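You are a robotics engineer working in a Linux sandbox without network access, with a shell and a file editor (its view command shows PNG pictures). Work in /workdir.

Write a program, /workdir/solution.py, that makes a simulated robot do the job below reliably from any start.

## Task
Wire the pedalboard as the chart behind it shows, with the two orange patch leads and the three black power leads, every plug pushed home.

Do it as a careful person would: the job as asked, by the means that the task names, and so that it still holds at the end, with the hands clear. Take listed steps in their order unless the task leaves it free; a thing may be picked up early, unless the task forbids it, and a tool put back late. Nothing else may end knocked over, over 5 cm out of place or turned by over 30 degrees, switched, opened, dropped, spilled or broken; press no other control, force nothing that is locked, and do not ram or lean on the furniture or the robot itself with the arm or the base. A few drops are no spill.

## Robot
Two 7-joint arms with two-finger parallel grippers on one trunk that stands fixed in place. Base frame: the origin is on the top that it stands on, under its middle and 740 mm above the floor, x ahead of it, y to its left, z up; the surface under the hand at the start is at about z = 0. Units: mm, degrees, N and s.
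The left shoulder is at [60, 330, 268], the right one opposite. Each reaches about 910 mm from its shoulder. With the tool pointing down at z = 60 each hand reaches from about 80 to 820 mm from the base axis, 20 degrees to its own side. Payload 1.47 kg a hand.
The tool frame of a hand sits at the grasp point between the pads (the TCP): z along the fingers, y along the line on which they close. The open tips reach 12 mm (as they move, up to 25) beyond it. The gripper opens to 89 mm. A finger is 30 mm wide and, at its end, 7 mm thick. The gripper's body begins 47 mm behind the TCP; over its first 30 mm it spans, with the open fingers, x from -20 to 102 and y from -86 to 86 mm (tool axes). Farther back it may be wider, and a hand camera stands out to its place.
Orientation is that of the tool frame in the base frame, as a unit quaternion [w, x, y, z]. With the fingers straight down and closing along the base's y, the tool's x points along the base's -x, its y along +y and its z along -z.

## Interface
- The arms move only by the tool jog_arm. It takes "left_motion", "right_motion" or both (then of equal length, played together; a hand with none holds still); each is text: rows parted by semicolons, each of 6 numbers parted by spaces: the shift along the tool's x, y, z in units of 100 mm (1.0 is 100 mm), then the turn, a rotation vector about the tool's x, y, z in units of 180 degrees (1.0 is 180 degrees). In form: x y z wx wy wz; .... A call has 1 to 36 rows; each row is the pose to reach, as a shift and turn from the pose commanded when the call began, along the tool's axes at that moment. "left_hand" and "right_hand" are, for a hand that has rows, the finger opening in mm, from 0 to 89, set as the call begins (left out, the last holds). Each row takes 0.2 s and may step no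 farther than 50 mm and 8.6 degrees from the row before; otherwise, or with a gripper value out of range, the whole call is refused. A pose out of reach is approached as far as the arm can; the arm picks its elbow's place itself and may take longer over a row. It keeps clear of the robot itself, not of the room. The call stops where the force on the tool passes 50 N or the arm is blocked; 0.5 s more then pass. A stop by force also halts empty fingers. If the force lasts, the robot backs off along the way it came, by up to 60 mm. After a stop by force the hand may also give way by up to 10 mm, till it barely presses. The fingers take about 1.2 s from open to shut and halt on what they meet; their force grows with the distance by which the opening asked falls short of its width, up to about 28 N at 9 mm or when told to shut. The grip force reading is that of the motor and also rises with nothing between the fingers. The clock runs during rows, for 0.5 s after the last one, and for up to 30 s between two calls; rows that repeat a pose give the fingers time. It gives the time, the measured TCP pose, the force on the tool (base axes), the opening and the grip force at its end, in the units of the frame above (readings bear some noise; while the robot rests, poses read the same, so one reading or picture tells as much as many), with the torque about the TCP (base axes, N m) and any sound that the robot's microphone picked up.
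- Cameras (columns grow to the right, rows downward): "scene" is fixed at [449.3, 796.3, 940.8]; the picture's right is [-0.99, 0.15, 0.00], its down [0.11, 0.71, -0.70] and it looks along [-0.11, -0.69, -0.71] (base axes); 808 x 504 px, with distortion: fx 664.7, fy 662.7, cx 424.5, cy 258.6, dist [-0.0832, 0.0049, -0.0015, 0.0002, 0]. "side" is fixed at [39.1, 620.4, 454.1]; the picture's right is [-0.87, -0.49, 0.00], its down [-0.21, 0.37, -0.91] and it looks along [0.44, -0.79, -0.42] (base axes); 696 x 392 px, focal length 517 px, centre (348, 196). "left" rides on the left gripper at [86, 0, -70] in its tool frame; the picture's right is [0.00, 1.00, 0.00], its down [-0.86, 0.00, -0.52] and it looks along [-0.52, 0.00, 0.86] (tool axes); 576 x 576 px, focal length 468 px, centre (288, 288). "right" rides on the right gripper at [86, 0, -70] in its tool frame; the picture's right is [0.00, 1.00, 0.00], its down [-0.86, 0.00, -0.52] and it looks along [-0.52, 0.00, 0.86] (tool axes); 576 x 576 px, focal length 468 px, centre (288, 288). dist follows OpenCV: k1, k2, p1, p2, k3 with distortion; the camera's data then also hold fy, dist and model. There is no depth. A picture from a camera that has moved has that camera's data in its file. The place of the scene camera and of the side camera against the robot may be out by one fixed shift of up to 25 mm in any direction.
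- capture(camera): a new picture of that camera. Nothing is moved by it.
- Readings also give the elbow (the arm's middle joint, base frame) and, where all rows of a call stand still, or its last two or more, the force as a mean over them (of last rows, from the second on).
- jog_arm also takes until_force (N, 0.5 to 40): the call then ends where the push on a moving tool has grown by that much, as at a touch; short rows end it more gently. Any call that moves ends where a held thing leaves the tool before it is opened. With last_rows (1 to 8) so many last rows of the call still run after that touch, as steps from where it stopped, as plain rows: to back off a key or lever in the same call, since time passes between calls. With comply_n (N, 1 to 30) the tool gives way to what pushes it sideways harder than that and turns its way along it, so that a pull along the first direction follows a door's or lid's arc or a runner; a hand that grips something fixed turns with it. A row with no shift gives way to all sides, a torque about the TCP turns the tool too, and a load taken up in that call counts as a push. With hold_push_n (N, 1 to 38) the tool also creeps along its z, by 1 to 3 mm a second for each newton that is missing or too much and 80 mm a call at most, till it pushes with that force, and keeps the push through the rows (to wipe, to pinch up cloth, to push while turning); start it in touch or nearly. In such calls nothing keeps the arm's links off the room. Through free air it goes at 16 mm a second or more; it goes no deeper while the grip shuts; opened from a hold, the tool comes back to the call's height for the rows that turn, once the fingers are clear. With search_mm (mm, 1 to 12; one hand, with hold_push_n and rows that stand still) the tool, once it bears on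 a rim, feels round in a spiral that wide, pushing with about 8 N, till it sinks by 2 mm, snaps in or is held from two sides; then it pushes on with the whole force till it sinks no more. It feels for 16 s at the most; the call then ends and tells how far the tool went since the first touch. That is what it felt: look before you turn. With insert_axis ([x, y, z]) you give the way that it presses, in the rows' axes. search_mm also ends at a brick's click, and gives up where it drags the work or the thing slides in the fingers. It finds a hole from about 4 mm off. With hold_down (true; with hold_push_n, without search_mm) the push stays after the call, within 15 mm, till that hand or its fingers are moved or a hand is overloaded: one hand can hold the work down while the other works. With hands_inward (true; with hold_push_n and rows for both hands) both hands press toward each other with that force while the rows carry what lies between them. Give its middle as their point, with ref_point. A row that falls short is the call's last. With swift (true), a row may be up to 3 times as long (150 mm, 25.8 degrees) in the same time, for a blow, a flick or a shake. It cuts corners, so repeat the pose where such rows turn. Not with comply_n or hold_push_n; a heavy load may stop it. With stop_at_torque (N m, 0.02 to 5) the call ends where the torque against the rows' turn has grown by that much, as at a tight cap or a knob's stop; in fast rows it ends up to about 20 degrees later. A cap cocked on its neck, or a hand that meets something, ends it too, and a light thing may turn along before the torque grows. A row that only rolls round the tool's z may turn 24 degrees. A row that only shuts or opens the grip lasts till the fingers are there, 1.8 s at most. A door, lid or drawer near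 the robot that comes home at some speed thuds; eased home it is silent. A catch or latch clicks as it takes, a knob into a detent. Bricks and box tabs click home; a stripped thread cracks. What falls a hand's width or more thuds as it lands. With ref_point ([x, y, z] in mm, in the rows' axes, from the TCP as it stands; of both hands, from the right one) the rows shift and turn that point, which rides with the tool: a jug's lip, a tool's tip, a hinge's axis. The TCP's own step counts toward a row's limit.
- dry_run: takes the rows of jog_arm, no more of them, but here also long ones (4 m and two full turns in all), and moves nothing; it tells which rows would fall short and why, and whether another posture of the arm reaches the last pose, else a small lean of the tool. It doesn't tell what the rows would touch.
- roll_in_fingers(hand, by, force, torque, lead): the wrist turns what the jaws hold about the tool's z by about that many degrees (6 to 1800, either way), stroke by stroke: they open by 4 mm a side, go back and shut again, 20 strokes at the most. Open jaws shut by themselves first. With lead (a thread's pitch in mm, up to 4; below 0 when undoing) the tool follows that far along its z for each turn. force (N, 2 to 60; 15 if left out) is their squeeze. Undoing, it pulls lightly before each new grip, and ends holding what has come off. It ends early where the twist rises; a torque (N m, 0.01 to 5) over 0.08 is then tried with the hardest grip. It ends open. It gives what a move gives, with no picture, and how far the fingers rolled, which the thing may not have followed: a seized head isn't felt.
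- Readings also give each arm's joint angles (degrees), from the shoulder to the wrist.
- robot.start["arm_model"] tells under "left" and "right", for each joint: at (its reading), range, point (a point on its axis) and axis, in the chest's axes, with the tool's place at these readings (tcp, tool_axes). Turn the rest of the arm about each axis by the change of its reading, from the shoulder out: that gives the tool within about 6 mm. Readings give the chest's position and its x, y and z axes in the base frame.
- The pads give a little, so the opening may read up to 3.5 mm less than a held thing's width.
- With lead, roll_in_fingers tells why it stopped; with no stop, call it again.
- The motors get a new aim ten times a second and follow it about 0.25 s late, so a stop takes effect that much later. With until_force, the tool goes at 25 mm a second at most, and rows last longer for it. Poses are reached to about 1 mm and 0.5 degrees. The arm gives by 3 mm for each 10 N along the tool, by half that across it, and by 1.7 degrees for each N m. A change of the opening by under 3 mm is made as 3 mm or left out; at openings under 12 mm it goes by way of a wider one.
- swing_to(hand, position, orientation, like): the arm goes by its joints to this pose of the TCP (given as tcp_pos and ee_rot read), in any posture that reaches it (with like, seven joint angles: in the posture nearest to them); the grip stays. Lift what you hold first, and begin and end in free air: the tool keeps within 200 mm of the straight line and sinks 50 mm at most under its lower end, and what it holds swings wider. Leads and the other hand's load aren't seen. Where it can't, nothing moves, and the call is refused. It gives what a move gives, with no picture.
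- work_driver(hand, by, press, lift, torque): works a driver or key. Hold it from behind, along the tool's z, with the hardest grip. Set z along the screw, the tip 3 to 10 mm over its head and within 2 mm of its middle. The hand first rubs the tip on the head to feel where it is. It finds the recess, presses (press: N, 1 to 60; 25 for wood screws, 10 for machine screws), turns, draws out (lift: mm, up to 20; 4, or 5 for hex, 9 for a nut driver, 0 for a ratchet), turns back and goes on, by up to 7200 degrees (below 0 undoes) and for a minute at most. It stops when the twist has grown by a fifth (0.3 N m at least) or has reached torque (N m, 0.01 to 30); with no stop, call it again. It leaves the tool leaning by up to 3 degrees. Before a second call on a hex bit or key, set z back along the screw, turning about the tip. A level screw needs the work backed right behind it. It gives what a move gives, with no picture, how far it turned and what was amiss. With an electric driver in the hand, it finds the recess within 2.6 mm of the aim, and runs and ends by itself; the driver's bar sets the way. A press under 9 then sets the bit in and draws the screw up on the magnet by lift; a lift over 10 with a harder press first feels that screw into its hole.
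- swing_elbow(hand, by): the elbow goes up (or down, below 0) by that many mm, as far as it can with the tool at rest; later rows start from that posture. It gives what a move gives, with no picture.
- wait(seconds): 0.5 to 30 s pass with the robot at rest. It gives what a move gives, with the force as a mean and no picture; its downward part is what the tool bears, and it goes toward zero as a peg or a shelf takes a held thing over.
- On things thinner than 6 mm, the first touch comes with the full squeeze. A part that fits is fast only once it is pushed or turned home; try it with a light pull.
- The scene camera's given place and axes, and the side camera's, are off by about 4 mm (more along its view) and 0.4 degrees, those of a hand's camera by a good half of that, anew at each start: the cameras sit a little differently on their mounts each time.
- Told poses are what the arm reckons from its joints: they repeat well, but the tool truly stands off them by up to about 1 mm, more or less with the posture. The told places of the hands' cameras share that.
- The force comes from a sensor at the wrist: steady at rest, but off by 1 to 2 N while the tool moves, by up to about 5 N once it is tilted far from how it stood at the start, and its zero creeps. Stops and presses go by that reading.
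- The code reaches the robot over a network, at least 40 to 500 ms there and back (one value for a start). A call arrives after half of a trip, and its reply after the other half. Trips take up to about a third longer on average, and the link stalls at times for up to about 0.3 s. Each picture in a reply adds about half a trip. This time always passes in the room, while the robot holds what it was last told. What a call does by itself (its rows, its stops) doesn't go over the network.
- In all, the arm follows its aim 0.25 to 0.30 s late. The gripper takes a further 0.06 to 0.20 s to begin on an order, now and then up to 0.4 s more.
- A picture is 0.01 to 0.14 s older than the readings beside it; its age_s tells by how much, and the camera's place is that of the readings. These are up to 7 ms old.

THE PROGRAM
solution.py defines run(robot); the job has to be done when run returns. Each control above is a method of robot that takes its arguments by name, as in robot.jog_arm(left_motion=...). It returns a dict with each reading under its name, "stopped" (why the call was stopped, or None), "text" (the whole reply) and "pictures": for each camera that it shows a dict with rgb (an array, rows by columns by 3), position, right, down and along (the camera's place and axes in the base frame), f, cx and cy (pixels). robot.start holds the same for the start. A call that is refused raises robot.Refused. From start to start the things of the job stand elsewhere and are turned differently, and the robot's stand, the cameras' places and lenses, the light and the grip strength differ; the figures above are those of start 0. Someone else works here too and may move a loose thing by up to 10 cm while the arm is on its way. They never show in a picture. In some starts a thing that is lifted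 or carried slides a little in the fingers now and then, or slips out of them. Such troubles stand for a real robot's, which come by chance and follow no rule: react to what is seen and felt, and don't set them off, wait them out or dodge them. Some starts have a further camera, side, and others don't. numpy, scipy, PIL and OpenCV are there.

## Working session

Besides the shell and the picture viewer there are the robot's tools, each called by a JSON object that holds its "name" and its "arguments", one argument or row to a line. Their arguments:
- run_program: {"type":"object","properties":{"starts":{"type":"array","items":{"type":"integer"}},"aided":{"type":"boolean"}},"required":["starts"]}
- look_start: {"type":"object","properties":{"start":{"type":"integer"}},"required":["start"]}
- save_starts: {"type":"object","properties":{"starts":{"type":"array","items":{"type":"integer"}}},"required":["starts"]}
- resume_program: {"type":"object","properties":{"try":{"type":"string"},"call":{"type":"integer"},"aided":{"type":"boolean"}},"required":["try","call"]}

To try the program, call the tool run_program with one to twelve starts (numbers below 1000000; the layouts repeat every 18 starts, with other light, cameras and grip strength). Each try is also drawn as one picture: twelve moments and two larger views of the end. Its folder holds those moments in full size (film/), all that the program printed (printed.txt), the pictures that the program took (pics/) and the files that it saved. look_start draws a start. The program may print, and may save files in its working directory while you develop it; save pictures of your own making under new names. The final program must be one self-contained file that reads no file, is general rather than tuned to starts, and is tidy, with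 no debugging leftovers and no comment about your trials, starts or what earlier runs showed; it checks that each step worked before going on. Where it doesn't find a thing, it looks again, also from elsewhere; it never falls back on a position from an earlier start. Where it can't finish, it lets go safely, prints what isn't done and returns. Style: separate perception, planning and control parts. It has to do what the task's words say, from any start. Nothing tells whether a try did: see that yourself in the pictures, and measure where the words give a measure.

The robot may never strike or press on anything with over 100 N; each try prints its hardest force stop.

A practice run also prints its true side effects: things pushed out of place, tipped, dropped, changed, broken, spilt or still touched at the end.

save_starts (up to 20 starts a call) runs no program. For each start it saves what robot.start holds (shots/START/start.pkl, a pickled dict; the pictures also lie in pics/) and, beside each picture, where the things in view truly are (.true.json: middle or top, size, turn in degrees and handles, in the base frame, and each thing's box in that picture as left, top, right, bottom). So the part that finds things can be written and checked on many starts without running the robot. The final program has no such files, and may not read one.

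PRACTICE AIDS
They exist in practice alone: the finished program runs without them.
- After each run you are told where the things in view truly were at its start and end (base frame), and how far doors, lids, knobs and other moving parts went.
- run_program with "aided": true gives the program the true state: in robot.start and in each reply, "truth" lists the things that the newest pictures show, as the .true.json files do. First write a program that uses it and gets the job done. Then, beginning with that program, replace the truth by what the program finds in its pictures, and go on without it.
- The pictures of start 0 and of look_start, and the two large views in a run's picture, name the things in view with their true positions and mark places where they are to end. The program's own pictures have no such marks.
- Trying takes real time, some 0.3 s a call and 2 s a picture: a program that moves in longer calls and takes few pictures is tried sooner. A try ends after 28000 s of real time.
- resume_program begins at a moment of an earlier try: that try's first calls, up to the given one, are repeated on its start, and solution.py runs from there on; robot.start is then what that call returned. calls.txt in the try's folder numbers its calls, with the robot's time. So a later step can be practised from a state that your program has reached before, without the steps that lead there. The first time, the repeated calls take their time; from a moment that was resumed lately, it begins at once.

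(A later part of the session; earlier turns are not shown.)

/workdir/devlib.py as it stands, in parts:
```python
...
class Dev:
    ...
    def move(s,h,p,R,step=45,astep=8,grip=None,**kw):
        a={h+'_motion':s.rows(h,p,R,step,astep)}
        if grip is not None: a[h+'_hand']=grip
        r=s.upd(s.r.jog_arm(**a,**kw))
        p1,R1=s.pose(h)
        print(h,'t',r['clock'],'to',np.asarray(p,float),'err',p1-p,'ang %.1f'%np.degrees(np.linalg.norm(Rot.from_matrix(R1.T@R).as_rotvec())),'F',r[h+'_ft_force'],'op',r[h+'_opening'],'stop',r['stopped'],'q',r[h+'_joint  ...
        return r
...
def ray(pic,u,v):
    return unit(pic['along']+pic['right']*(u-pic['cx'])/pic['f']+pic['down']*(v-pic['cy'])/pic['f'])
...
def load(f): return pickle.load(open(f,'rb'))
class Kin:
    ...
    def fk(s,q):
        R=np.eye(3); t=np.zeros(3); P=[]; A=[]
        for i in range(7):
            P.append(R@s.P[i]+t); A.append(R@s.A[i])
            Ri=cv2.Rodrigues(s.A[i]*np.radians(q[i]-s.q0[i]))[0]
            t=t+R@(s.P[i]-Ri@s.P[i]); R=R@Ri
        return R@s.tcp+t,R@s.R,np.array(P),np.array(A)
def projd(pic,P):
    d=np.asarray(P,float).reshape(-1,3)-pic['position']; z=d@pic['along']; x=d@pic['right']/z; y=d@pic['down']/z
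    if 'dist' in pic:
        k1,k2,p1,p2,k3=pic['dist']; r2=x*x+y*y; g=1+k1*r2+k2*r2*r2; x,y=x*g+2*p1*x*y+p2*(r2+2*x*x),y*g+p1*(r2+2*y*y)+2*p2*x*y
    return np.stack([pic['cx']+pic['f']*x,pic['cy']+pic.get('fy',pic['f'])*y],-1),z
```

View /workdir/tmp/a.png

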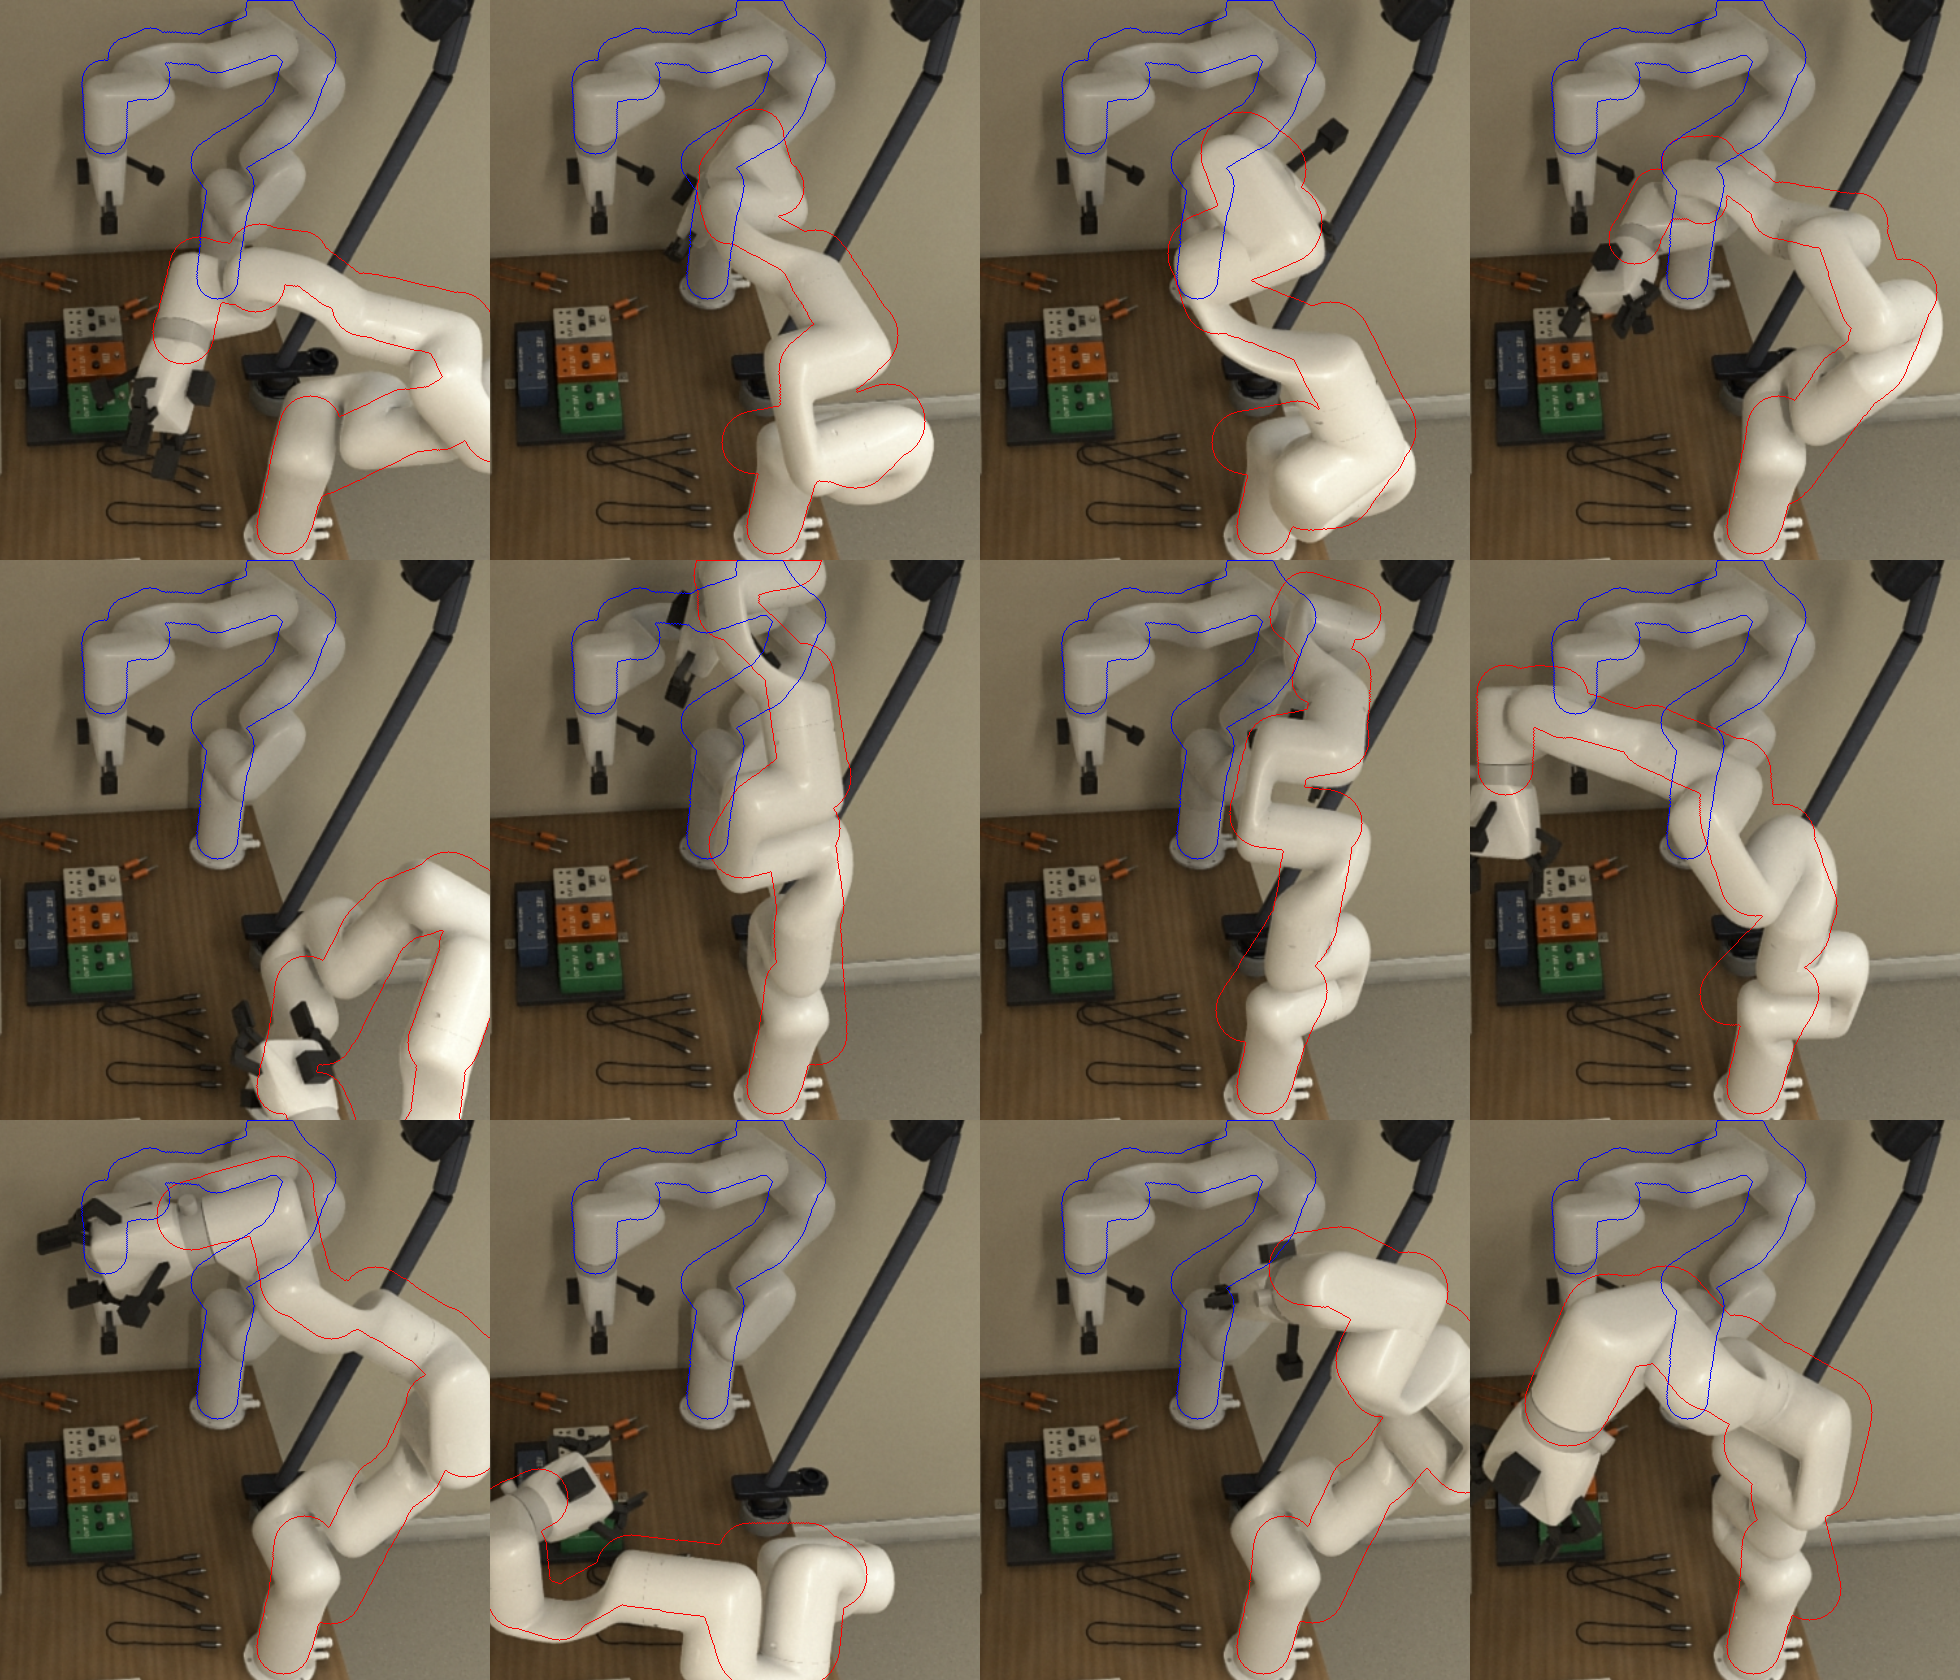

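```bash
cd /workdir; cat > tmp/ov.py <<'EOF'
import sys; sys.path.insert(0,'/workdir')
from devlib import *
def caps(K,q):
    p,R,P,A=K.fk(q); sg=np.sign(K.A[0][2]); up=A[2]*sg; fa=A[4]*sg; S=P[0]; E=P[3]; W=P[4]; F=P[6]; zt=R[:,2]
    F0=W-fa*342.5; s2,s4,s6=-sg*A[1],-sg*A[3],-sg*A[5]
    return [(S-[0,0,268],S-[0,0,110],48),(S-[0,0,100],S,48),(S,S-s2*95,45),(S-s2*95,S-s2*85+up*110,42),(S-s2*85+up*110,S+up*130,45),(S+up*130,S+up*230,46),(S+up*230,E,45),(E,E+s4*92,43),(E+s4*92,F0+s4*85+fa*90,40),(F0+s4*85+fa*90,F0+fa*100,42),(F0+fa*100,F0+fa*200,42),
      (F0+fa*200,W+s6*75-fa*70,30),(W+s6*75-fa*70,W+s6*65,35),(W+s6*65,W,40),(W,F-zt*97,40),(F-zt*97,F,40)]
ims=[]; s=load('shots/2/start.pkl')
for i in [5,8,12,14,17,21]:
    d=load(f'runs/004_start2/s{i:02d}.pkl'); pic=d['pic']; pic['position']=pic['position']+[0,-12,14]; im=cv2.resize(pic['rgb'][:,:,::-1],None,fx=1.3,fy=1.3)
    for h in ['left','right']:
        K=Kin(s,h); m=np.zeros(im.shape[:2],np.uint8)
        for a,b,r in caps(K,d['state'][h+'_joint angles']):
            uv,z=projd(pic,np.linspace(a,b,25))
            for u,zz in zip(uv*1.3,z):
                if zz>100 and abs(u).max()<2000: cv2.circle(m,tuple(int(v) for v in u),int(1.3*r*pic['f']/zz),255,-1)
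        cs,_=cv2.findContours(m,cv2.RETR_LIST,cv2.CHAIN_APPROX_NONE); cv2.drawContours(im,cs,-1,(0,0,255) if h=='left' else (255,0,0),1)
    ims.append(im[:560,440:930])
cv2.imwrite('tmp/a.png',np.vstack([np.hstack(ims[r*3:r*3+3]) for r in range(2)]))
K=Kin(load('shots/0/start.pkl'),'right')
for q in [[37.1, -32.8, -22.8, 154.7, -7.8, 70.7, -157.4],[116.7, -41.8, -57.1, 130.0, -35.3, 78.2, -175.5],[40.5, -40.5, -8.4, 166.4, 60.9, 29.1, 54.5]]:
    print(min(min(a[1],b[1])-r for a,b,r in caps(K,q)))
for i in range(18):
    s=load(f'shots/{i}/start.pkl'); print(i,round(min(min(a[1],b[1])-r for a,b,r in caps(Kin(s,'right'),s['right_joint angles']))),end='; ')
print()
pic=load('runs/004_start2/s05.pkl')['pic'];pic['position']=pic['position']+[0,-12,14]
def ony(pic,u,v,y=0):
    r=ray(pic,u,v); return pic['position']+r*(y-pic['position'][1])/r[1]
for u,v in [(1265-980,365),(1432-980,75),(1420-980,20),(1225-980,360),(1305-980,358),(1265-980,405)]: print(ony(pic,(u+440)/1.3,v/1.3))
EOF
python3 tmp/ov.py
```

```text
-546.0371574218138
-537.4552170689758
-552.5084784297444
0 -546; 1 -495; 2 -494; 3 -492; 4 -489; 5 -593; 6 -496; 7 -491; 8 -488; 9 -487; 10 -494; 11 -419; 12 -496; 13 -488; 14 -495; 15 -496; 16 -494; 17 -547; 
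[-5.26  0.   86.46]
[-163.87    0.    693.2 ]
[-122.21    0.    778.14]
[ 76.05   0.   108.84]
[-82.35   0.    98.72]
[-23.11   0.   -36.25]
```

View /workdir/tmp/a.png

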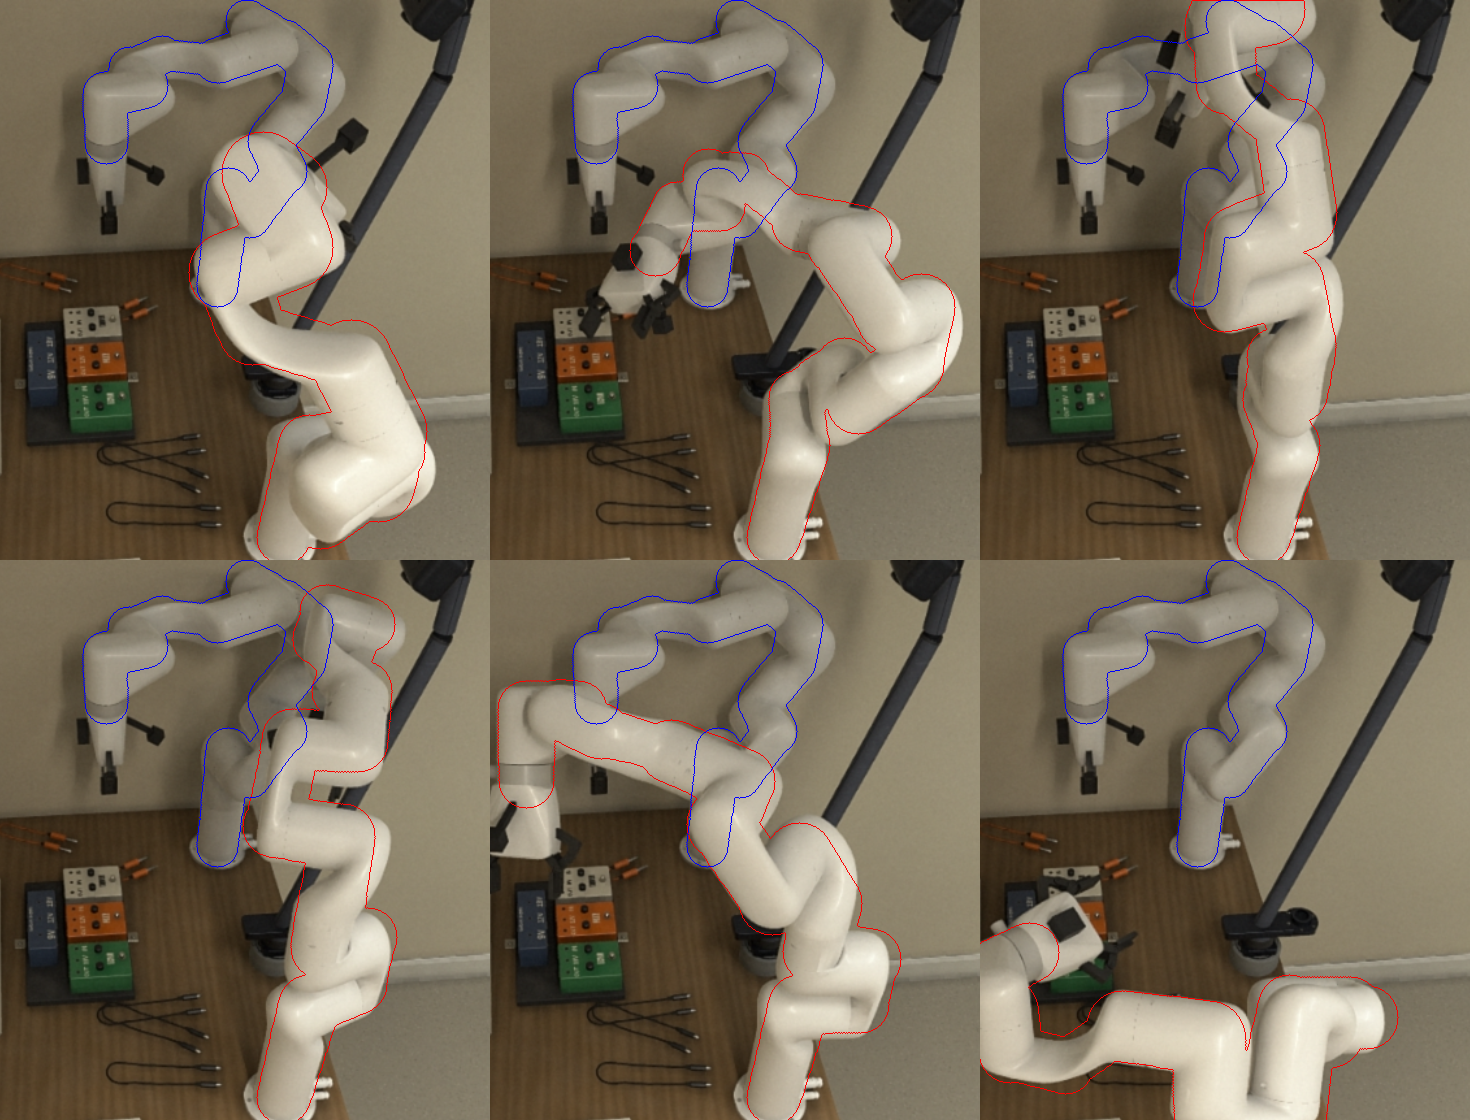

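```bash
cd /workdir; cat > tmp/m.py <<'EOF'
import sys; sys.path.insert(0,'/workdir')
from devlib import *
ims=[]
for i in range(18):
    s=load(f'shots/{i}/start.pkl')
    X,Y=np.meshgrid(np.arange(800,-100,-2.5),np.arange(450,-750,-2.5),indexing='ij')
    out=np.zeros(X.shape+(3,),np.uint8)
    for c in ['scene','left','right']:
        pic=s['pictures'][c]; uv,z=projd(pic,np.stack([X,Y,0*X],-1)); uv=uv.reshape(X.shape+(2,)).astype(np.float32)
        im=cv2.remap(pic['rgb'][:,:,::-1].copy(),uv[...,0],uv[...,1],cv2.INTER_LINEAR); ok=(im.sum(2)>0)&(z.reshape(X.shape)>0)
        out[ok]=im[ok]
    for y in (-500,-550,-600): u=int((450-y)/2.5); out[::4,u]=(0,255,255)
    for x in (700,750): u=int((800-x)/2.5); out[u,::4]=(0,255,255)
    cv2.putText(out,str(i),(5,20),0,0.7,(0,255,255),2); ims.append(out[:,160:])
cv2.imwrite('tmp/a.png',np.vstack([np.hstack(ims[r*6:r*6+6]) for r in range(3)]))
EOF
python3 tmp/m.py
```

```text
(no output)
```

View /workdir/tmp/a.png

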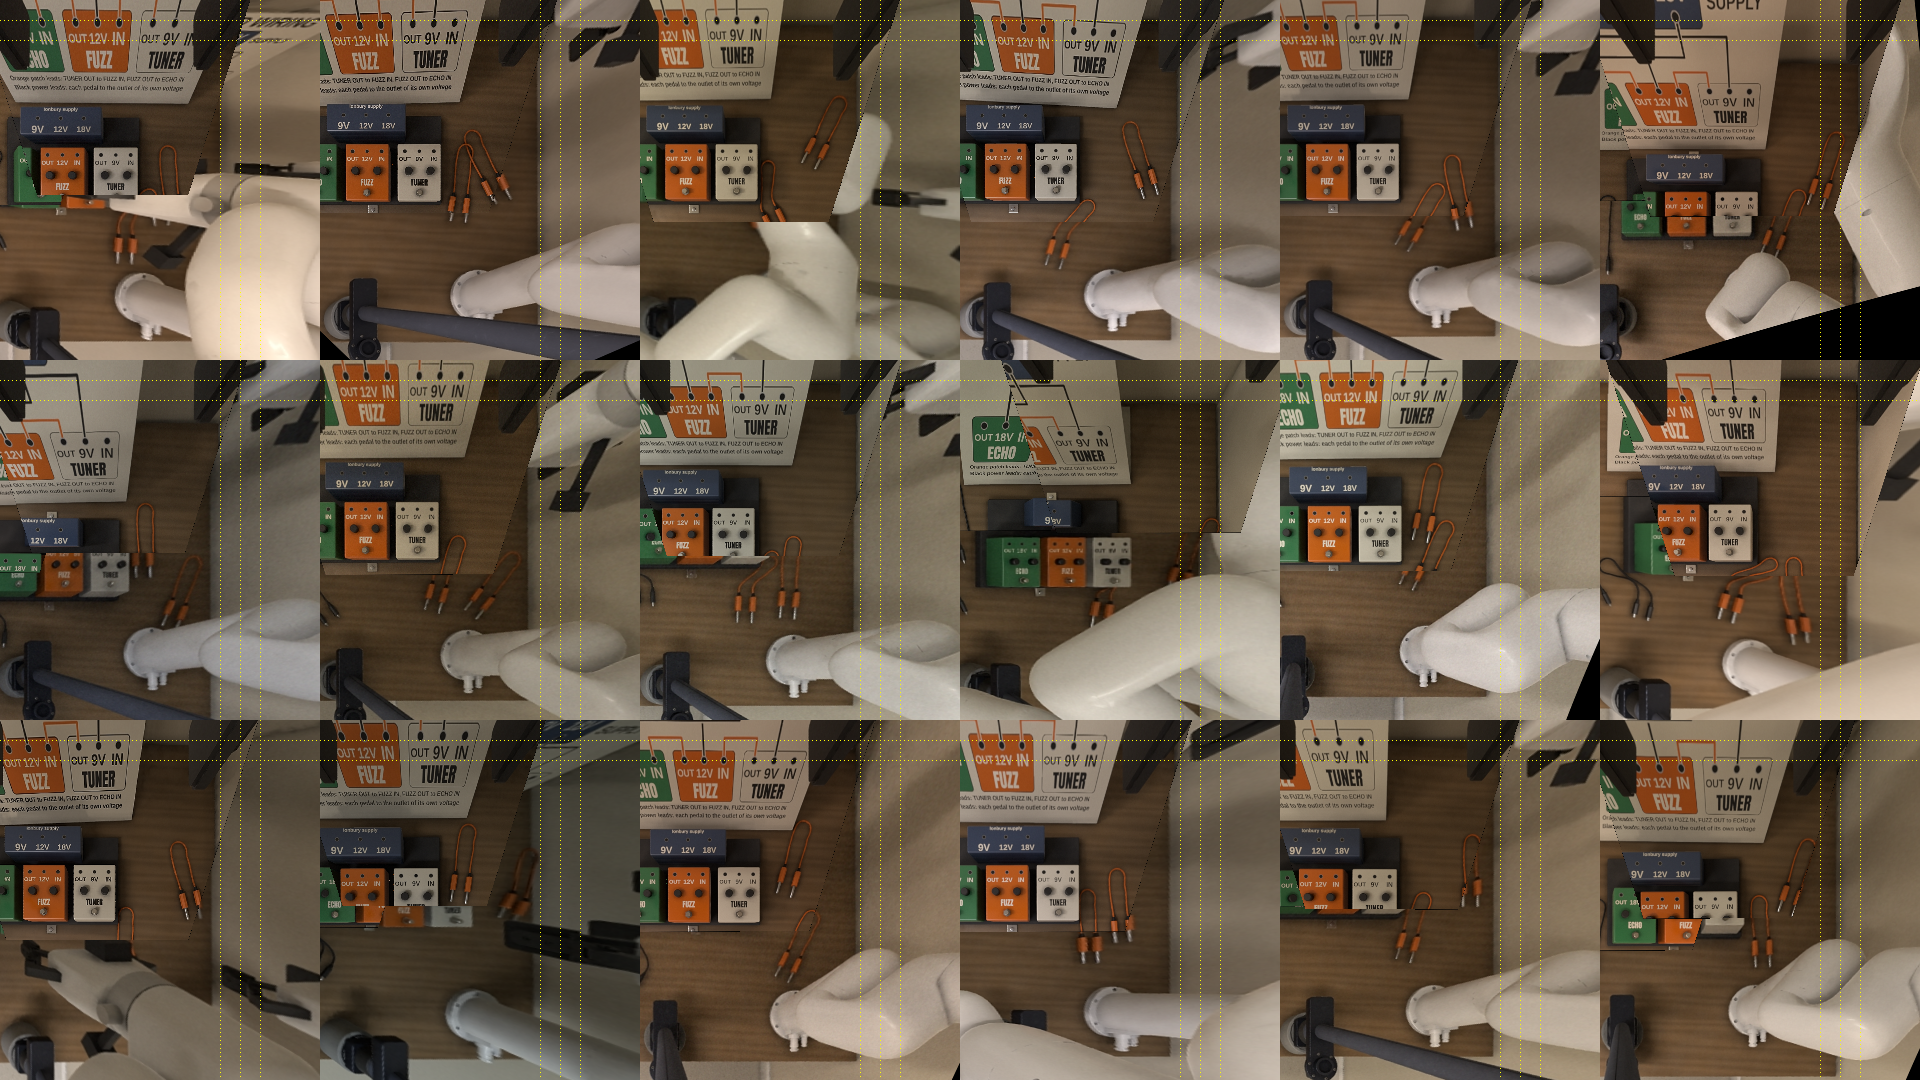

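```bash
cd /workdir; cat > tmp/m.py <<'EOF'
import sys,re; sys.path.insert(0,'/workdir')
from devlib import *
s=load('shots/2/start.pkl'); K=Kin(s,'left'); rng=np.random.default_rng(1)
L=[l for l in open('runs/004_start2/printed.txt') if l.startswith('left swing') or l.startswith('refused')]
for l in L[:12]:
    while True:
        q=rng.uniform([-70,-60,-100,20,-160,-40,-160],[120,40,100,150,160,140,160]); p,R,P,A=K.fk(q)
        if (0<p[0]<480 and -50<p[1]<520 and 380<p[2]<800 and P[4][2]>400 and P[4][0]<520): break
    if l.startswith('left'): print(np.array(eval(l[l.rindex('['):]))-q)
    else: print('refused',q)
def follow(K,q,p1,R1,W=np.ones(7)):
    q=np.array(q,float); p0,R0,_,_=K.fk(q); w=Rot.from_matrix(R1@R0.T).as_rotvec()
    for t in np.linspace(0,1,30)[1:]:
        pt=p0+(p1-p0)*t; Rt=Rot.from_rotvec(w*t).as_matrix()@R0
        for it in range(2):
            p,R,P,A=K.fk(q); J=np.vstack([np.cross(A,p-P).T/300,A.T]); e=np.r_[(pt-p)/300,Rot.from_matrix(Rt@R.T).as_rotvec()]
            q+=np.degrees(W*(np.linalg.pinv(J*W)@e))
    return q
s=load('shots/0/start.pkl')
for run in ['002','003']:
  last={h:s[h+'_joint angles'] for h in ['left','right']}
  for l in open(f'runs/{run}_start0/printed.txt'):
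    m=re.match(r'(left|right) (t|swing) .*?(\[[-\d., ]+\])( \[\])?$',l.strip())
    if not m: continue
    h=m[1]; q=np.array(eval(m[3])); K=Kin(s,h); p,R,_,_=K.fk(q)
    if m[2]=='t': print(h,'dq',q-last[h],' pred err',(follow(K,last[h],p,R)-q)[[0,2]],'q7',q[6])
    last[h]=q
EOF
python3 tmp/m.py
```

```text
[-2.32 -0.27  0.99  0.39  0.65 -1.88 -0.39]
[-1.66  0.06  1.6  -0.18 -0.03  0.2  -0.19]
refused [ -62.68  -50.83  -58.    148.92   72.46  116.25 -144.17]
refused [  68.43  -46.94  -34.71  142.81  149.13  138.63 -146.39]
refused [ 40.11 -22.82 -76.6   88.18  95.72 120.4  153.  ]
refused [ 111.65  -51.63  -36.96  113.55 -148.7   -33.53 -145.64]
[ 0.64 -1.47  0.74  0.2  -1.04 -0.64  0.92]
[-0.75 -0.13  0.39  0.3   0.46 -0.38 -0.35]
[ 0.94  0.31  0.55  0.26 -1.21 -0.25  0.55]
refused [ 96.89 -24.2  -28.03  83.16 147.41 -14.08  15.65]
[-0.18  0.2  -0.12 -0.05  0.33  0.18 -0.18]
[-1.61 -0.07  0.45 -0.23  2.36  0.97 -2.07]
left dq [ -7.9 -29.3  -1.3  18.1  -8.3  10.7  -5.4]  pred err [ 0.24 -0.14] q7 -144.8
right dq [  1.6  38.4  -9.6 -31.6  27.   28.4 -16.1]  pred err [-0.1   0.11] q7 -167.1
right dq [  0.6  12.8   4.1  12.1   8.8 -21.6  -4.4]  pred err [-0.03  0.03] q7 -171.5
right dq [-20.1  -7.8  11.4   7.2 -11.1  -3.1  -4.1]  pred err [ 15.56 -16.87] q7 -175.6
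right dq [ -4.3 -39.3  -0.9   8.8 -16.   27.6   5.5]  pred err [ 0.79 -0.64] q7 -170.1
right dq [-0.4  0.9 -1.3  7.4 -0.9 -8.3 -0.8]  pred err [-0.02  0.02] q7 -170.9
right dq [ 11.8  15.2 -16.   19.9   0.7 -34.9  -4.4]  pred err [-10.92  11.15] q7 -175.3
left dq [  9.3  44.4 -11.8 -25.3  26.    9.7  -8.9]  pred err [-0.21  0.2 ] q7 -153.7
left dq [-29.6  28.3  16.1   4.2   1.6 -28.2 -21.7]  pred err [ 17.11 -18.59] q7 -175.4
right dq [ -3.6 -24.9  18.5   0.9  -2.8   7.2  17.9]  pred err [ 3.63 -3.42] q7 -157.4
right dq [ 11.1  12.   17.9 -20.8   5.9  -3.8  21.8]  pred err [-0.09  0.08] q7 -135.6
left dq [  1.1 -70.5   7.4  25.4 -18.7  13.3  19.9]  pred err [ 0.12 -0.08] q7 -155.5
left dq [105.8 -69.  -35.3   0.5 -65.    6.8 -19.9]  pred err [-57.92   3.27] q7 -175.4
right dq [ 68.5 -21.  -52.2  -3.9 -33.4  11.3 -39.9]  pred err [-57.06  43.91] q7 -175.5
left dq [ -5.9   1.   -9.3  32.9  -5.6 -34.1 -12.1]  pred err [ 0.85 -0.87] q7 -151.5
left dq [  2.9  15.5  -2.9   3.6   8.4 -18.2  -6.9]  pred err [ 0.1 -0.1] q7 -158.4
left dq [ 0.2  3.4  0.6  0.5  4.1 -3.6 -2.9]  pred err [ 0.28 -0.28] q7 -161.3
left dq [ 0.  -0.2 -0.1  0.  -0.3  0.2  0.3]  pred err [-0.03  0.03] q7 -161.0
left dq [ -1.4 -16.4   4.6  -5.9 -10.1  21.2  11.4]  pred err [ 0.65 -0.66] q7 -149.6
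left dq [  1.   -6.9   4.9 -11.9   1.   18.8   3.8]  pred err [ 0.36 -0.33] q7 -145.8
left dq [  1.4   0.5   3.4 -16.3   2.1  16.1   1.9]  pred err [ 0.39 -0.32] q7 -143.9
left dq [  1.1   9.3   2.5 -29.9   3.1  21.    1. ]  pred err [ 0.84 -0.68] q7 -142.9
left dq [ -3.7 -24.3  18.   35.5 -34.  -34.7  23.4]  pred err [ 0.54 -0.34] q7 -119.5
```

```bash
mkdir -p /workdir/src; cd /workdir/src; cat > a_base.py <<'EOF'
"""Wires a pedalboard with two patch leads and three power leads.

The plugs lie flat but go in from above. So each lead is lifted by one plug, which lets the other
plug hang point down; the free hand takes that one upright, the hands change roles, and with an
upright plug in each hand the lead is carried to the board and pushed home plug by plug.

Parts: facts about the things, geometry, perception, planning, control, and the job itself.
Units are mm, degrees and N; places are in the base frame unless said otherwise.
"""
import math
from dataclasses import dataclass

import cv2
import numpy as np
from scipy import ndimage
from scipy.optimize import least_squares
from scipy.spatial.transform import Rotation

# ======================================================================================
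# Geometry
# ======================================================================================

UP = np.array([0.0, 0.0, 1.0])


def unit(v):
    v = np.asarray(v, float)
    return v / np.linalg.norm(v, axis=-1, keepdims=True)


def heading(azimuth):
    """The level direction that lies so many degrees to the left of straight ahead."""
    return np.array([math.cos(math.radians(azimuth)), math.sin(math.radians(azimuth)), 0.0])


def azimuth_of(v):
    return math.degrees(math.atan2(v[1], v[0]))


def angle_between(a, b):
    return math.degrees(math.acos(np.clip(unit(a) @ unit(b), -1, 1)))


def turn(axis, degrees):
    return Rotation.from_rotvec(unit(axis) * math.radians(degrees)).as_matrix()


def turn_onto(a, b):
    """The least turn that takes direction a to direction b."""
    return Rotation.align_vectors([unit(b)], [unit(a)])[0].as_matrix()


@dataclass
class Pose:
    p: np.ndarray
    R: np.ndarray

    def out(self, local):
        return np.asarray(local, float) @ self.R.T + self.p

    def into(self, point):
        return (np.asarray(point, float) - self.p) @ self.R

    def shifted(self, by):
        return Pose(self.p + by, self.R)

    def towards(self, other, share):
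        spin = Rotation.from_matrix(other.R @ self.R.T).as_rotvec()
        return Pose(self.p + share * (other.p - self.p), Rotation.from_rotvec(share * spin).as_matrix() @ self.R)

    def gap(self, other):
        """How far another pose is away: (mm, degrees)."""
        return (float(np.linalg.norm(other.p - self.p)),
                math.degrees(Rotation.from_matrix(other.R @ self.R.T).magnitude()))

    @staticmethod
    def placing(local, point, R):
        """The pose of orientation R that has its own point `local` at `point`."""
        return Pose(np.asarray(point, float) - R @ np.asarray(local, float), R)


def leaning(azimuth, lean):
    """Tool axes with the fingers down and leaning towards an azimuth, the camera on the side behind."""
    h = heading(azimuth)
    s, c = math.sin(math.radians(lean)), math.cos(math.radians(lean))
    z, x = h * s - UP * c, -h * c - UP * s
    return np.column_stack([x, np.cross(z, x), z])

EOF
cat > c_plan.py <<'EOF'
# ======================================================================================
# Planning: the arms, the room, and ways through it
# ======================================================================================

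def hand_spheres(opening):
    """Spheres (x, y, z, radius) that cover a gripper, in its tool frame; the fingers come first."""
    half, reach = opening / 2, 25 - 13 * (opening / 89) ** 2
    spheres = []
    for side in (-1, 1):
        spheres += [(x, side * (half + 3.5), reach - z, 4.5) for x in (-12, 0, 12) for z in (4, 14, 24, 35)]
        spheres += [(0, side * (half + 6.5), reach - z, 7) for z in (13, 23, 33)]
    for side in (-1, 1):
        spheres += [(0, side * (half + 11), reach - 50, 15), (0, side * (38 + 0.36 * opening), -48, 17)]
        spheres += [(2, side * 22, z, r) for z, r in ((-72, 32), (-100, 34), (-130, 36))]
        spheres += [(0, side * 44, -165, 14)]
    spheres += [(88, 0, -83, 22), (62, 0, -103, 10), (44, 0, -116, 10), (-42, 0, -101, 27)]
    return np.array(spheres, float)


FINGER_SPHERES = 30


class Arm:
    """Kinematics and bulk of one arm. Postures come as arrays of shape (n, 7)."""

    def __init__(self, start, side):
        model = start["arm_model"][side]
        chest = Pose(np.array(start["chest position"], float), np.array(start["chest axes"], float).T)
        self.zero = np.array(model["at"], float)
        self.low, self.high = (np.array(model["range"], float) + (3, -3)).T
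        self.points = chest.out(model["point"])
        self.axes = unit(np.array(model["axis"]) @ chest.R.T)
        self.tool = Pose(chest.out(model["tcp"]),
                         Rotation.from_matrix(chest.R @ np.array(model["tool_axes"]).T).as_matrix())
        self.cross = np.array([np.cross(np.eye(3), axis) for axis in self.axes])
        self.link_of, self.centres, self.radii = self._link_spheres()

    def _link_spheres(self):
        mirror = np.sign(self.axes[0][2])
        upper, fore = mirror * self.axes[2], mirror * self.axes[4]
        out2, out4, out6 = (-mirror * self.axes[k] for k in (1, 3, 5))
        shoulder, elbow, wrist, flange = self.points[[0, 3, 4, 6]]
        root = wrist - 342.5 * fore
        chains = [
            (0, 48, [shoulder - 230 * UP, shoulder - 110 * UP]),
            (1, 47, [shoulder - 70 * UP, shoulder]),
            (2, 43, [shoulder - 85 * out2, shoulder - 80 * out2 + 110 * upper, shoulder + 130 * upper]),
            (3, 46, [shoulder + 165 * upper, shoulder + 230 * upper, elbow]),
            (4, 42, [elbow + 45 * out4, elbow + 92 * out4, root + 85 * out4 + 90 * fore, root + 100 * fore]),
            (5, 42, [root + 140 * fore, root + 200 * fore]),
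            (5, 35, [root + 225 * fore + 45 * out6, wrist + 72 * out6 - 70 * fore, wrist + 65 * out6]),
            (6, 41, [wrist + 25 * out6, wrist, flange - 97 * self.tool.R[:, 2], flange]),
        ]
        spheres = []
        for link, radius, corners in chains:
            spheres.append((link, corners[0], radius))
            for a, b in zip(corners, corners[1:]):
                count = math.ceil(np.linalg.norm(b - a) / 40)
                spheres += [(link, a + (b - a) * (k + 1) / count, radius) for k in range(count)]
        return tuple(np.array(column) for column in zip(*spheres))

    def _links(self, q):
        angles = np.radians(q - self.zero)[:, :, None, None]
        steps = np.eye(3) + np.sin(angles) * self.cross + (1 - np.cos(angles)) * (self.cross @ self.cross)
        R, t = [np.broadcast_to(np.eye(3), (len(q), 3, 3))], [np.zeros((len(q), 3))]
        for k in range(7):
            R.append(R[-1] @ steps[:, k])
            t.append(t[-1] + (R[-2] - R[-1]) @ self.points[k])
        return np.stack(R, 1), np.stack(t, 1)

    def tools(self, q):
        R, t = self._links(q)
        return R[:, 7] @ self.tool.p + t[:, 7], R[:, 7] @ self.tool.R

    def pose(self, q):
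        p, R = self.tools(np.array([q], float))
        return Pose(p[0], R[0])

    def spheres(self, q, opening):
        """Centres (n, m, 3) and radii (m) of the links' spheres, followed by the hand's."""
        R, t = self._links(q)
        links = np.einsum("nmij,mj->nmi", R[:, self.link_of], self.centres) + t[:, self.link_of]
        hand = hand_spheres(opening)
        centres = np.einsum("nij,mj->nmi", R[:, 7], self.tool.out(hand[:, :3])) + t[:, 7, None]
        return np.concatenate([links, centres], 1), np.concatenate([self.radii, hand[:, 3]])

    def _step(self, q, goal, damping):
        """The least joint motion towards a pose, and the miss before it in mm."""
        R, t = self._links(q)
        p = R[:, 7] @ self.tool.p + t[:, 7]
        axes = np.einsum("nkij,kj->nki", R[:, :7], self.axes)
        points = np.einsum("nkij,kj->nki", R[:, :7], self.points) + t[:, :7]
        J = np.concatenate([np.cross(axes, p[:, None] - points) / 300, axes], 2)
        spin = Rotation.from_matrix(goal.R @ (R[:, 7] @ self.tool.R).transpose(0, 2, 1)).as_rotvec()
        miss = np.concatenate([(goal.p - p) / 300, spin], 1)
        dq = J @ np.linalg.solve(J.transpose(0, 2, 1) @ J + damping * np.eye(6), miss[..., None])
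        return np.degrees(dq[..., 0]), 300 * np.linalg.norm(miss, axis=1)

    def solve(self, goal, seeds):
        """Distinct postures that reach a pose, searched from the seed postures."""
        q = np.array(seeds, float)
        for count in range(36):
            dq, miss = self._step(q, goal, 0.02 if count < 15 else 1e-4)
            q += dq * np.minimum(1, 25 / (np.abs(dq).max(1, keepdims=True) + 1e-9))
            q[:, [0, 2, 4, 6]] = (q[:, [0, 2, 4, 6]] + 180) % 360 - 180
            q[:, [1, 3, 5]] = np.clip(q, self.low, self.high)[:, [1, 3, 5]]
        q = q[(miss < 0.3) & self.within_limits(q)]
        return q[np.sort(np.unique(np.round(q / 8), axis=0, return_index=True)[1])]

    def follow(self, q, poses):
        """The postures (steps, n, 7) that straight jogs through the poses lead to, and which ones get there."""
        track, good = [np.array(q, float)], np.ones(len(q), bool)
        for a, b in zip(poses, poses[1:]):
            distance, angle = a.gap(b)
            count = max(1, math.ceil(distance / 20), math.ceil(angle / 5))
            for k in range(count):
                q, goal = track[-1], a.towards(b, (k + 1) / count)
                for _ in range(2):
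                    dq, miss = self._step(q, goal, 1e-4)
                    q = q + np.clip(dq, -25, 25)
                good &= (miss < 5) & self.within_limits(q) & (np.abs(q - track[-1]).max(1) < 18)
                track.append(q)
        return np.array(track), good

    def within_limits(self, q):
        return ((q >= self.low) & (q <= self.high)).all(-1)


def box_distance(points, low, high):
    beyond = np.maximum(np.subtract(low, points), np.subtract(points, high))
    return np.linalg.norm(np.maximum(beyond, 0), axis=-1) + np.minimum(beyond.max(-1), 0)


def rod_distance(points, a, b):
    a, b = np.asarray(a, float), np.asarray(b, float)
    share = np.clip((points - a) @ (b - a) / ((b - a) @ (b - a)), 0, 1)
    return np.linalg.norm(points - a - share[..., None] * (b - a), axis=-1)


class Room:
    """What the arms have to keep clear of."""

    def __init__(self, wall_y, board=None):
        self.wall_y = wall_y
        self.board = board
        self.standing = {}

    def fixed_distance(self, points):
        """From the wall, the chart and the robot's own mast."""
        distance = points[..., 1] - self.wall_y
        distance = np.minimum(distance, rod_distance(points, (-5, 0, 90), (-190, 0, 790)) - 25)
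        distance = np.minimum(distance, box_distance(points, (-90, -48, 0), (80, 48, 118)))
        if self.board is not None:
            local = self.board.into(points)
            distance = np.minimum(distance, 125 + 0.3 * np.clip(points[..., 2], 0, 450) - local[..., 0])
        return distance

    def work_distance(self, points):
        """From the table, the board and the plugs that stand in it."""
        distance = points[..., 2]
        if self.board is not None:
            local = self.board.into(points)
            for low, high in BOARD_BOXES:
                distance = np.minimum(distance, box_distance(local, low, high))
            for jack, kind in self.standing.items():
                foot = np.array(JACKS[jack])
                distance = np.minimum(distance, rod_distance(local, foot, foot + UP * kind.body) - kind.radius)
        return distance

EOF
cat > b_facts.py <<'EOF'
# ======================================================================================
# Facts about the things
# ======================================================================================

@dataclass(frozen=True)
class Kind:
    """A kind of lead. From its point a plug has a pin, a body and a strain relief."""
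    name: str
    pin: float
    pin_radius: float
    body: float
    radius: float
    relief: float
    cord: float

    @property
    def length(self):
        return self.pin + self.body + self.relief


PATCH = Kind("orange patch", pin=28.5, pin_radius=3.1, body=38.0, radius=7.0, relief=9.5, cord=255.0)
POWER = Kind("black power", pin=9.5, pin_radius=2.75, body=30.0, radius=6.0, relief=9.0, cord=330.0)

# The board's frame lies in the middle jack of the middle pedal: x towards the chart, y to the left.
JACKS = {
    "TUNER IN": (0, -138, 0), "TUNER 9V": (0, -108, 0), "TUNER OUT": (0, -78, 0),
    "FUZZ IN": (0, -30, 0), "FUZZ 12V": (0, 0, 0), "FUZZ OUT": (0, 30, 0),
    "ECHO IN": (0, 78, 0), "ECHO 18V": (0, 108, 0), "ECHO OUT": (0, 138, 0),
    "supply 18V": (70, -46, 0), "supply 12V": (70, 0, 0), "supply 9V": (70, 46, 0),
}
JACK_HEIGHT = 71.0
BOARD_BOXES = [((-118, -172, -71), (122, 172, -50)), ((-102, -153, -71), (16, 153, 0)),
               ((36, -82, -71), (95, 82, 0)), ((-96, -140, -71), (-33, 140, 17))]

EOF
cat > ../build.sh <<'EOF'
cd /workdir/src; cat a_base.py b_facts.py $(ls bb_*.py 2>/dev/null) c_plan.py $(ls d_*.py e_*.py f_*.py 2>/dev/null) > ../main.py
EOF
cd ..; sh build.sh; cat > tmp/m.py <<'EOF'
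import sys,time,pickle; sys.path.insert(0,'/workdir')
from main import *
np.set_printoptions(precision=0,suppress=True,linewidth=200)
s=pickle.load(open('shots/2/start.pkl','rb')); A={h:Arm(s,h) for h in ['left','right']}
rng=np.random.default_rng(0)
seeds=rng.uniform([-130,-70,-130,40,-100,-30,-170],[130,60,130,170,100,130,170],(80,7))
def clear(arm,room,q,op=20):
    c,r=arm.spheres(q,op); n=len(arm.radii); mov=np.r_[arm.link_of>1,np.ones(len(r)-n,bool)]
    d=(room.fixed_distance(c)-r)[:,mov].min(1)
    lo=np.where(arm.link_of<=2)[0]; hi=np.r_[np.where(arm.link_of>=5)[0],np.arange(n+30,len(r))]
    sd=(np.linalg.norm(c[:,lo,None]-c[:,None,hi],axis=-1)-r[lo,None]-r[hi]).min((1,2))
    return np.minimum(d,sd)
def best(h,room,pose):
    q=A[h].solve(pose,seeds); 
    if not len(q): return '   -/  -'
    c=clear(A[h],room,q); ok=np.abs(q[:,6])<168
    f=lambda m: '%3d'%c[m&ok].max() if (m&ok).any() else '  -'
    return ' '+f(q[:,6]<0)+'/'+f(q[:,6]>0)
t=time.time()
for bx,by in [(400,-70),(300,-70),(283,-185),(346,-225)]:
  room=Room(by-415,Pose(np.array([bx,by,71.]),np.eye(3))); print('board',bx,by)
  for h,jacks,azs in [('right',['TUNER 9V','FUZZ 12V','supply 18V'],[-30,-15,0,15,30,45,60,75,90]),('left',['FUZZ IN','ECHO 18V','supply 9V'],[30,15,0,-15,-30,-45,-60,-75,-90])]:
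    print('%16s'%h,''.join('%8d'%a for a in azs))
    for j in jacks: print('%16s'%j,''.join(best(h,room,Pose.placing([-8,0,14],room.board.out(JACKS[j])+UP*40,leaning(a,30))) for a in azs))
    for z in (170,300): print('%16s'%f'hang {z}',''.join(best(h,room,Pose.placing([-8,0,14],[bx-30,by+230,z],leaning(a,30))) for a in azs))
print(time.time()-t)
EOF
python3 tmp/m.py
```

```text
board 400 -70
           right      -30     -15       0      15      30      45      60      75      90
        TUNER 9V   73/132  87/117  70/ 81  79/ 45  95/ 36 100/ 50  80/ 64  70/ 77  75/ 86
        FUZZ 12V   95/140  82/142  74/135 108/122  82/101  80/ 69 102/ 70 122/ 72  91/ 76
      supply 18V   70/ 70  72/ 72  76/ 76  72/ 72  70/ 70  68/ 68  66/ 66  52/ 52  23/ 41
        hang 170  166/  - 163/155 154/169 149/171 135/158 128/156 125/142 158/140 154/143
        hang 300  182/  - 175/  - 167/  - 162/171 160/160 158/153 127/148 156/147 156/154
            left       30      15       0     -15     -30     -45     -60     -75     -90
         FUZZ IN  140/140 142/142 146/146 142/142 140/140 138/138 136/136 122/122 111/111
        ECHO 18V  140/140 142/142 134/146 125/142 140/140 138/138 136/136 122/122 111/111
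       supply 9V   70/ 70  72/ 72  76/ 76  72/ 72  70/ 70  68/ 68  66/ 66  52/ 52  41/ 41
        hang 170  124/164 108/152  95/135 101/137 124/135 133/120 142/130 154/143 158/123
        hang 300  160/191 148/182 138/175 131/168 131/163 171/162 176/173 184/175 185/148
board 300 -70
           right      -30     -15       0      15      30      45      60      75      90
        TUNER 9V   35/105  47/ 91  45/ 59  37/ 22  57/-33  57/-91  75/-103  67/ 18  65/ 51
        FUZZ 12V   87/ 87  73/ 75  56/ 73  63/ 90  63/ 80  61/ 51  51/ 33  55/ 39  88/ 57
      supply 18V   70/ 70  66/ 72  76/ 76  72/ 72  70/ 59  66/ 44  66/ 48  52/ 52  20/ 41
        hang 170  160/  - 156/152 131/131 111/111 103/103 110/110 130/130 135/132 142/120
        hang 300  175/  - 165/  - 167/131 162/150 145/147 140/154 139/151 133/148 137/143
            left       30      15       0     -15     -30     -45     -60     -75     -90
         FUZZ IN  139/139 107/107  84/ 84  76/ 76  87/ 87 108/108 134/134 122/122 111/111
        ECHO 18V   87/ 87  75/ 75  71/ 71  78/ 78  92/101  88/132 126/127 122/119 111/107
       supply 9V   70/ 70  72/ 72  76/ 76  72/ 72  70/ 70  68/ 68  66/ 66  52/ 52  41/ 41
        hang 170  103/101  92/ 97  78/114  90/ 90  73/ 73  71/ 71  86/ 69 112/101 126/113
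        hang 300  143/141 133/140 122/130 104/104  88/ 88  86/ 86 100/100 124/117 155/125
board 283 -185
           right      -30     -15       0      15      30      45      60      75      90
        TUNER 9V   58/ 55  43/ 43  25/ 25  23/ 19  37/-29  62/-55  77/  0  71/ 53  71/ 75
        FUZZ 12V   81/ 95  56/106  50/ 92  67/ 47  56/ 56  61/ 14  81/  6 100/  5 100/ 56
      supply 18V   70/ 70  72/ 72  76/ 76  72/ 57  70/ 68  68/  6  66/ 57  52/ 52  30/ 41
        hang 170  101/101  82/ 81  75/ 74  77/ 63  83/ 64  96/ 94 118/118 139/133 146/120
        hang 300  180/149 158/123 143/105 139/102 125/126 105/134 168/172 170/128 185/150
            left       30      15       0     -15     -30     -45     -60     -75     -90
         FUZZ IN  140/  - 142/  - 146/145 133/133 115/115 113/113 127/127 122/122 111/111
        ECHO 18V  111/111  80/ 80  60/ 60  59/ 59  71/ 71  91/ 91 118/118 122/122 111/111
       supply 9V   70/ 70  72/ 72  76/ 76  72/ 72  70/ 70  68/ 68  66/ 66  52/ 52  41/ 41
        hang 170   84/ 83  77/ 60  75/ 51  81/ 81 101/ 85 127/127 108/124 133/121 143/130
        hang 300  156/120 142/ 97 143/ 94 135/106 148/134 116/157 154/154 138/162 174/143
board 346 -225
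           right      -30     -15       0      15      30      45      60      75      90
        TUNER 9V   91/ 77  81/ 81  74/ 74  82/ 38 100/ 23  98/ 53  81/ 72  72/ 98  67/111
        FUZZ 12V   77/133  78/120 105/ 66  85/ 92  94/ 94 106/ 49 113/ 53 122/ 73  91/ 94
      supply 18V   70/ 70  72/ 72  76/ 76  72/ 72  70/ 70  68/ 68  66/ 66  52/ 52  35/ 41
        hang 170  130/130 117/117 114/114 117/114 128/128 111/150 160/161 167/156 158/149
        hang 300  187/193 179/171 165/157 152/156 146/179 151/188 185/173 193/160 179/159
            left       30      15       0     -15     -30     -45     -60     -75     -90
         FUZZ IN  140/  - 142/  - 146/  - 142/142 140/140 138/138 136/136 122/122 111/111
        ECHO 18V  140/140 142/142 131/131 124/124 132/132 138/138 136/136 122/122 111/111
       supply 9V   70/  -  72/  -  76/ 76  72/ 72  70/ 70  68/ 68  66/ 66  52/ 52  41/ 41
        hang 170  129/128 117/117 114/114 117/114 114/130 111/153 151/157 160/152 158/158
        hang 300  189/191 177/170 165/154 153/157 142/181 146/185 181/183 190/185 179/170
7.300786972045898
```

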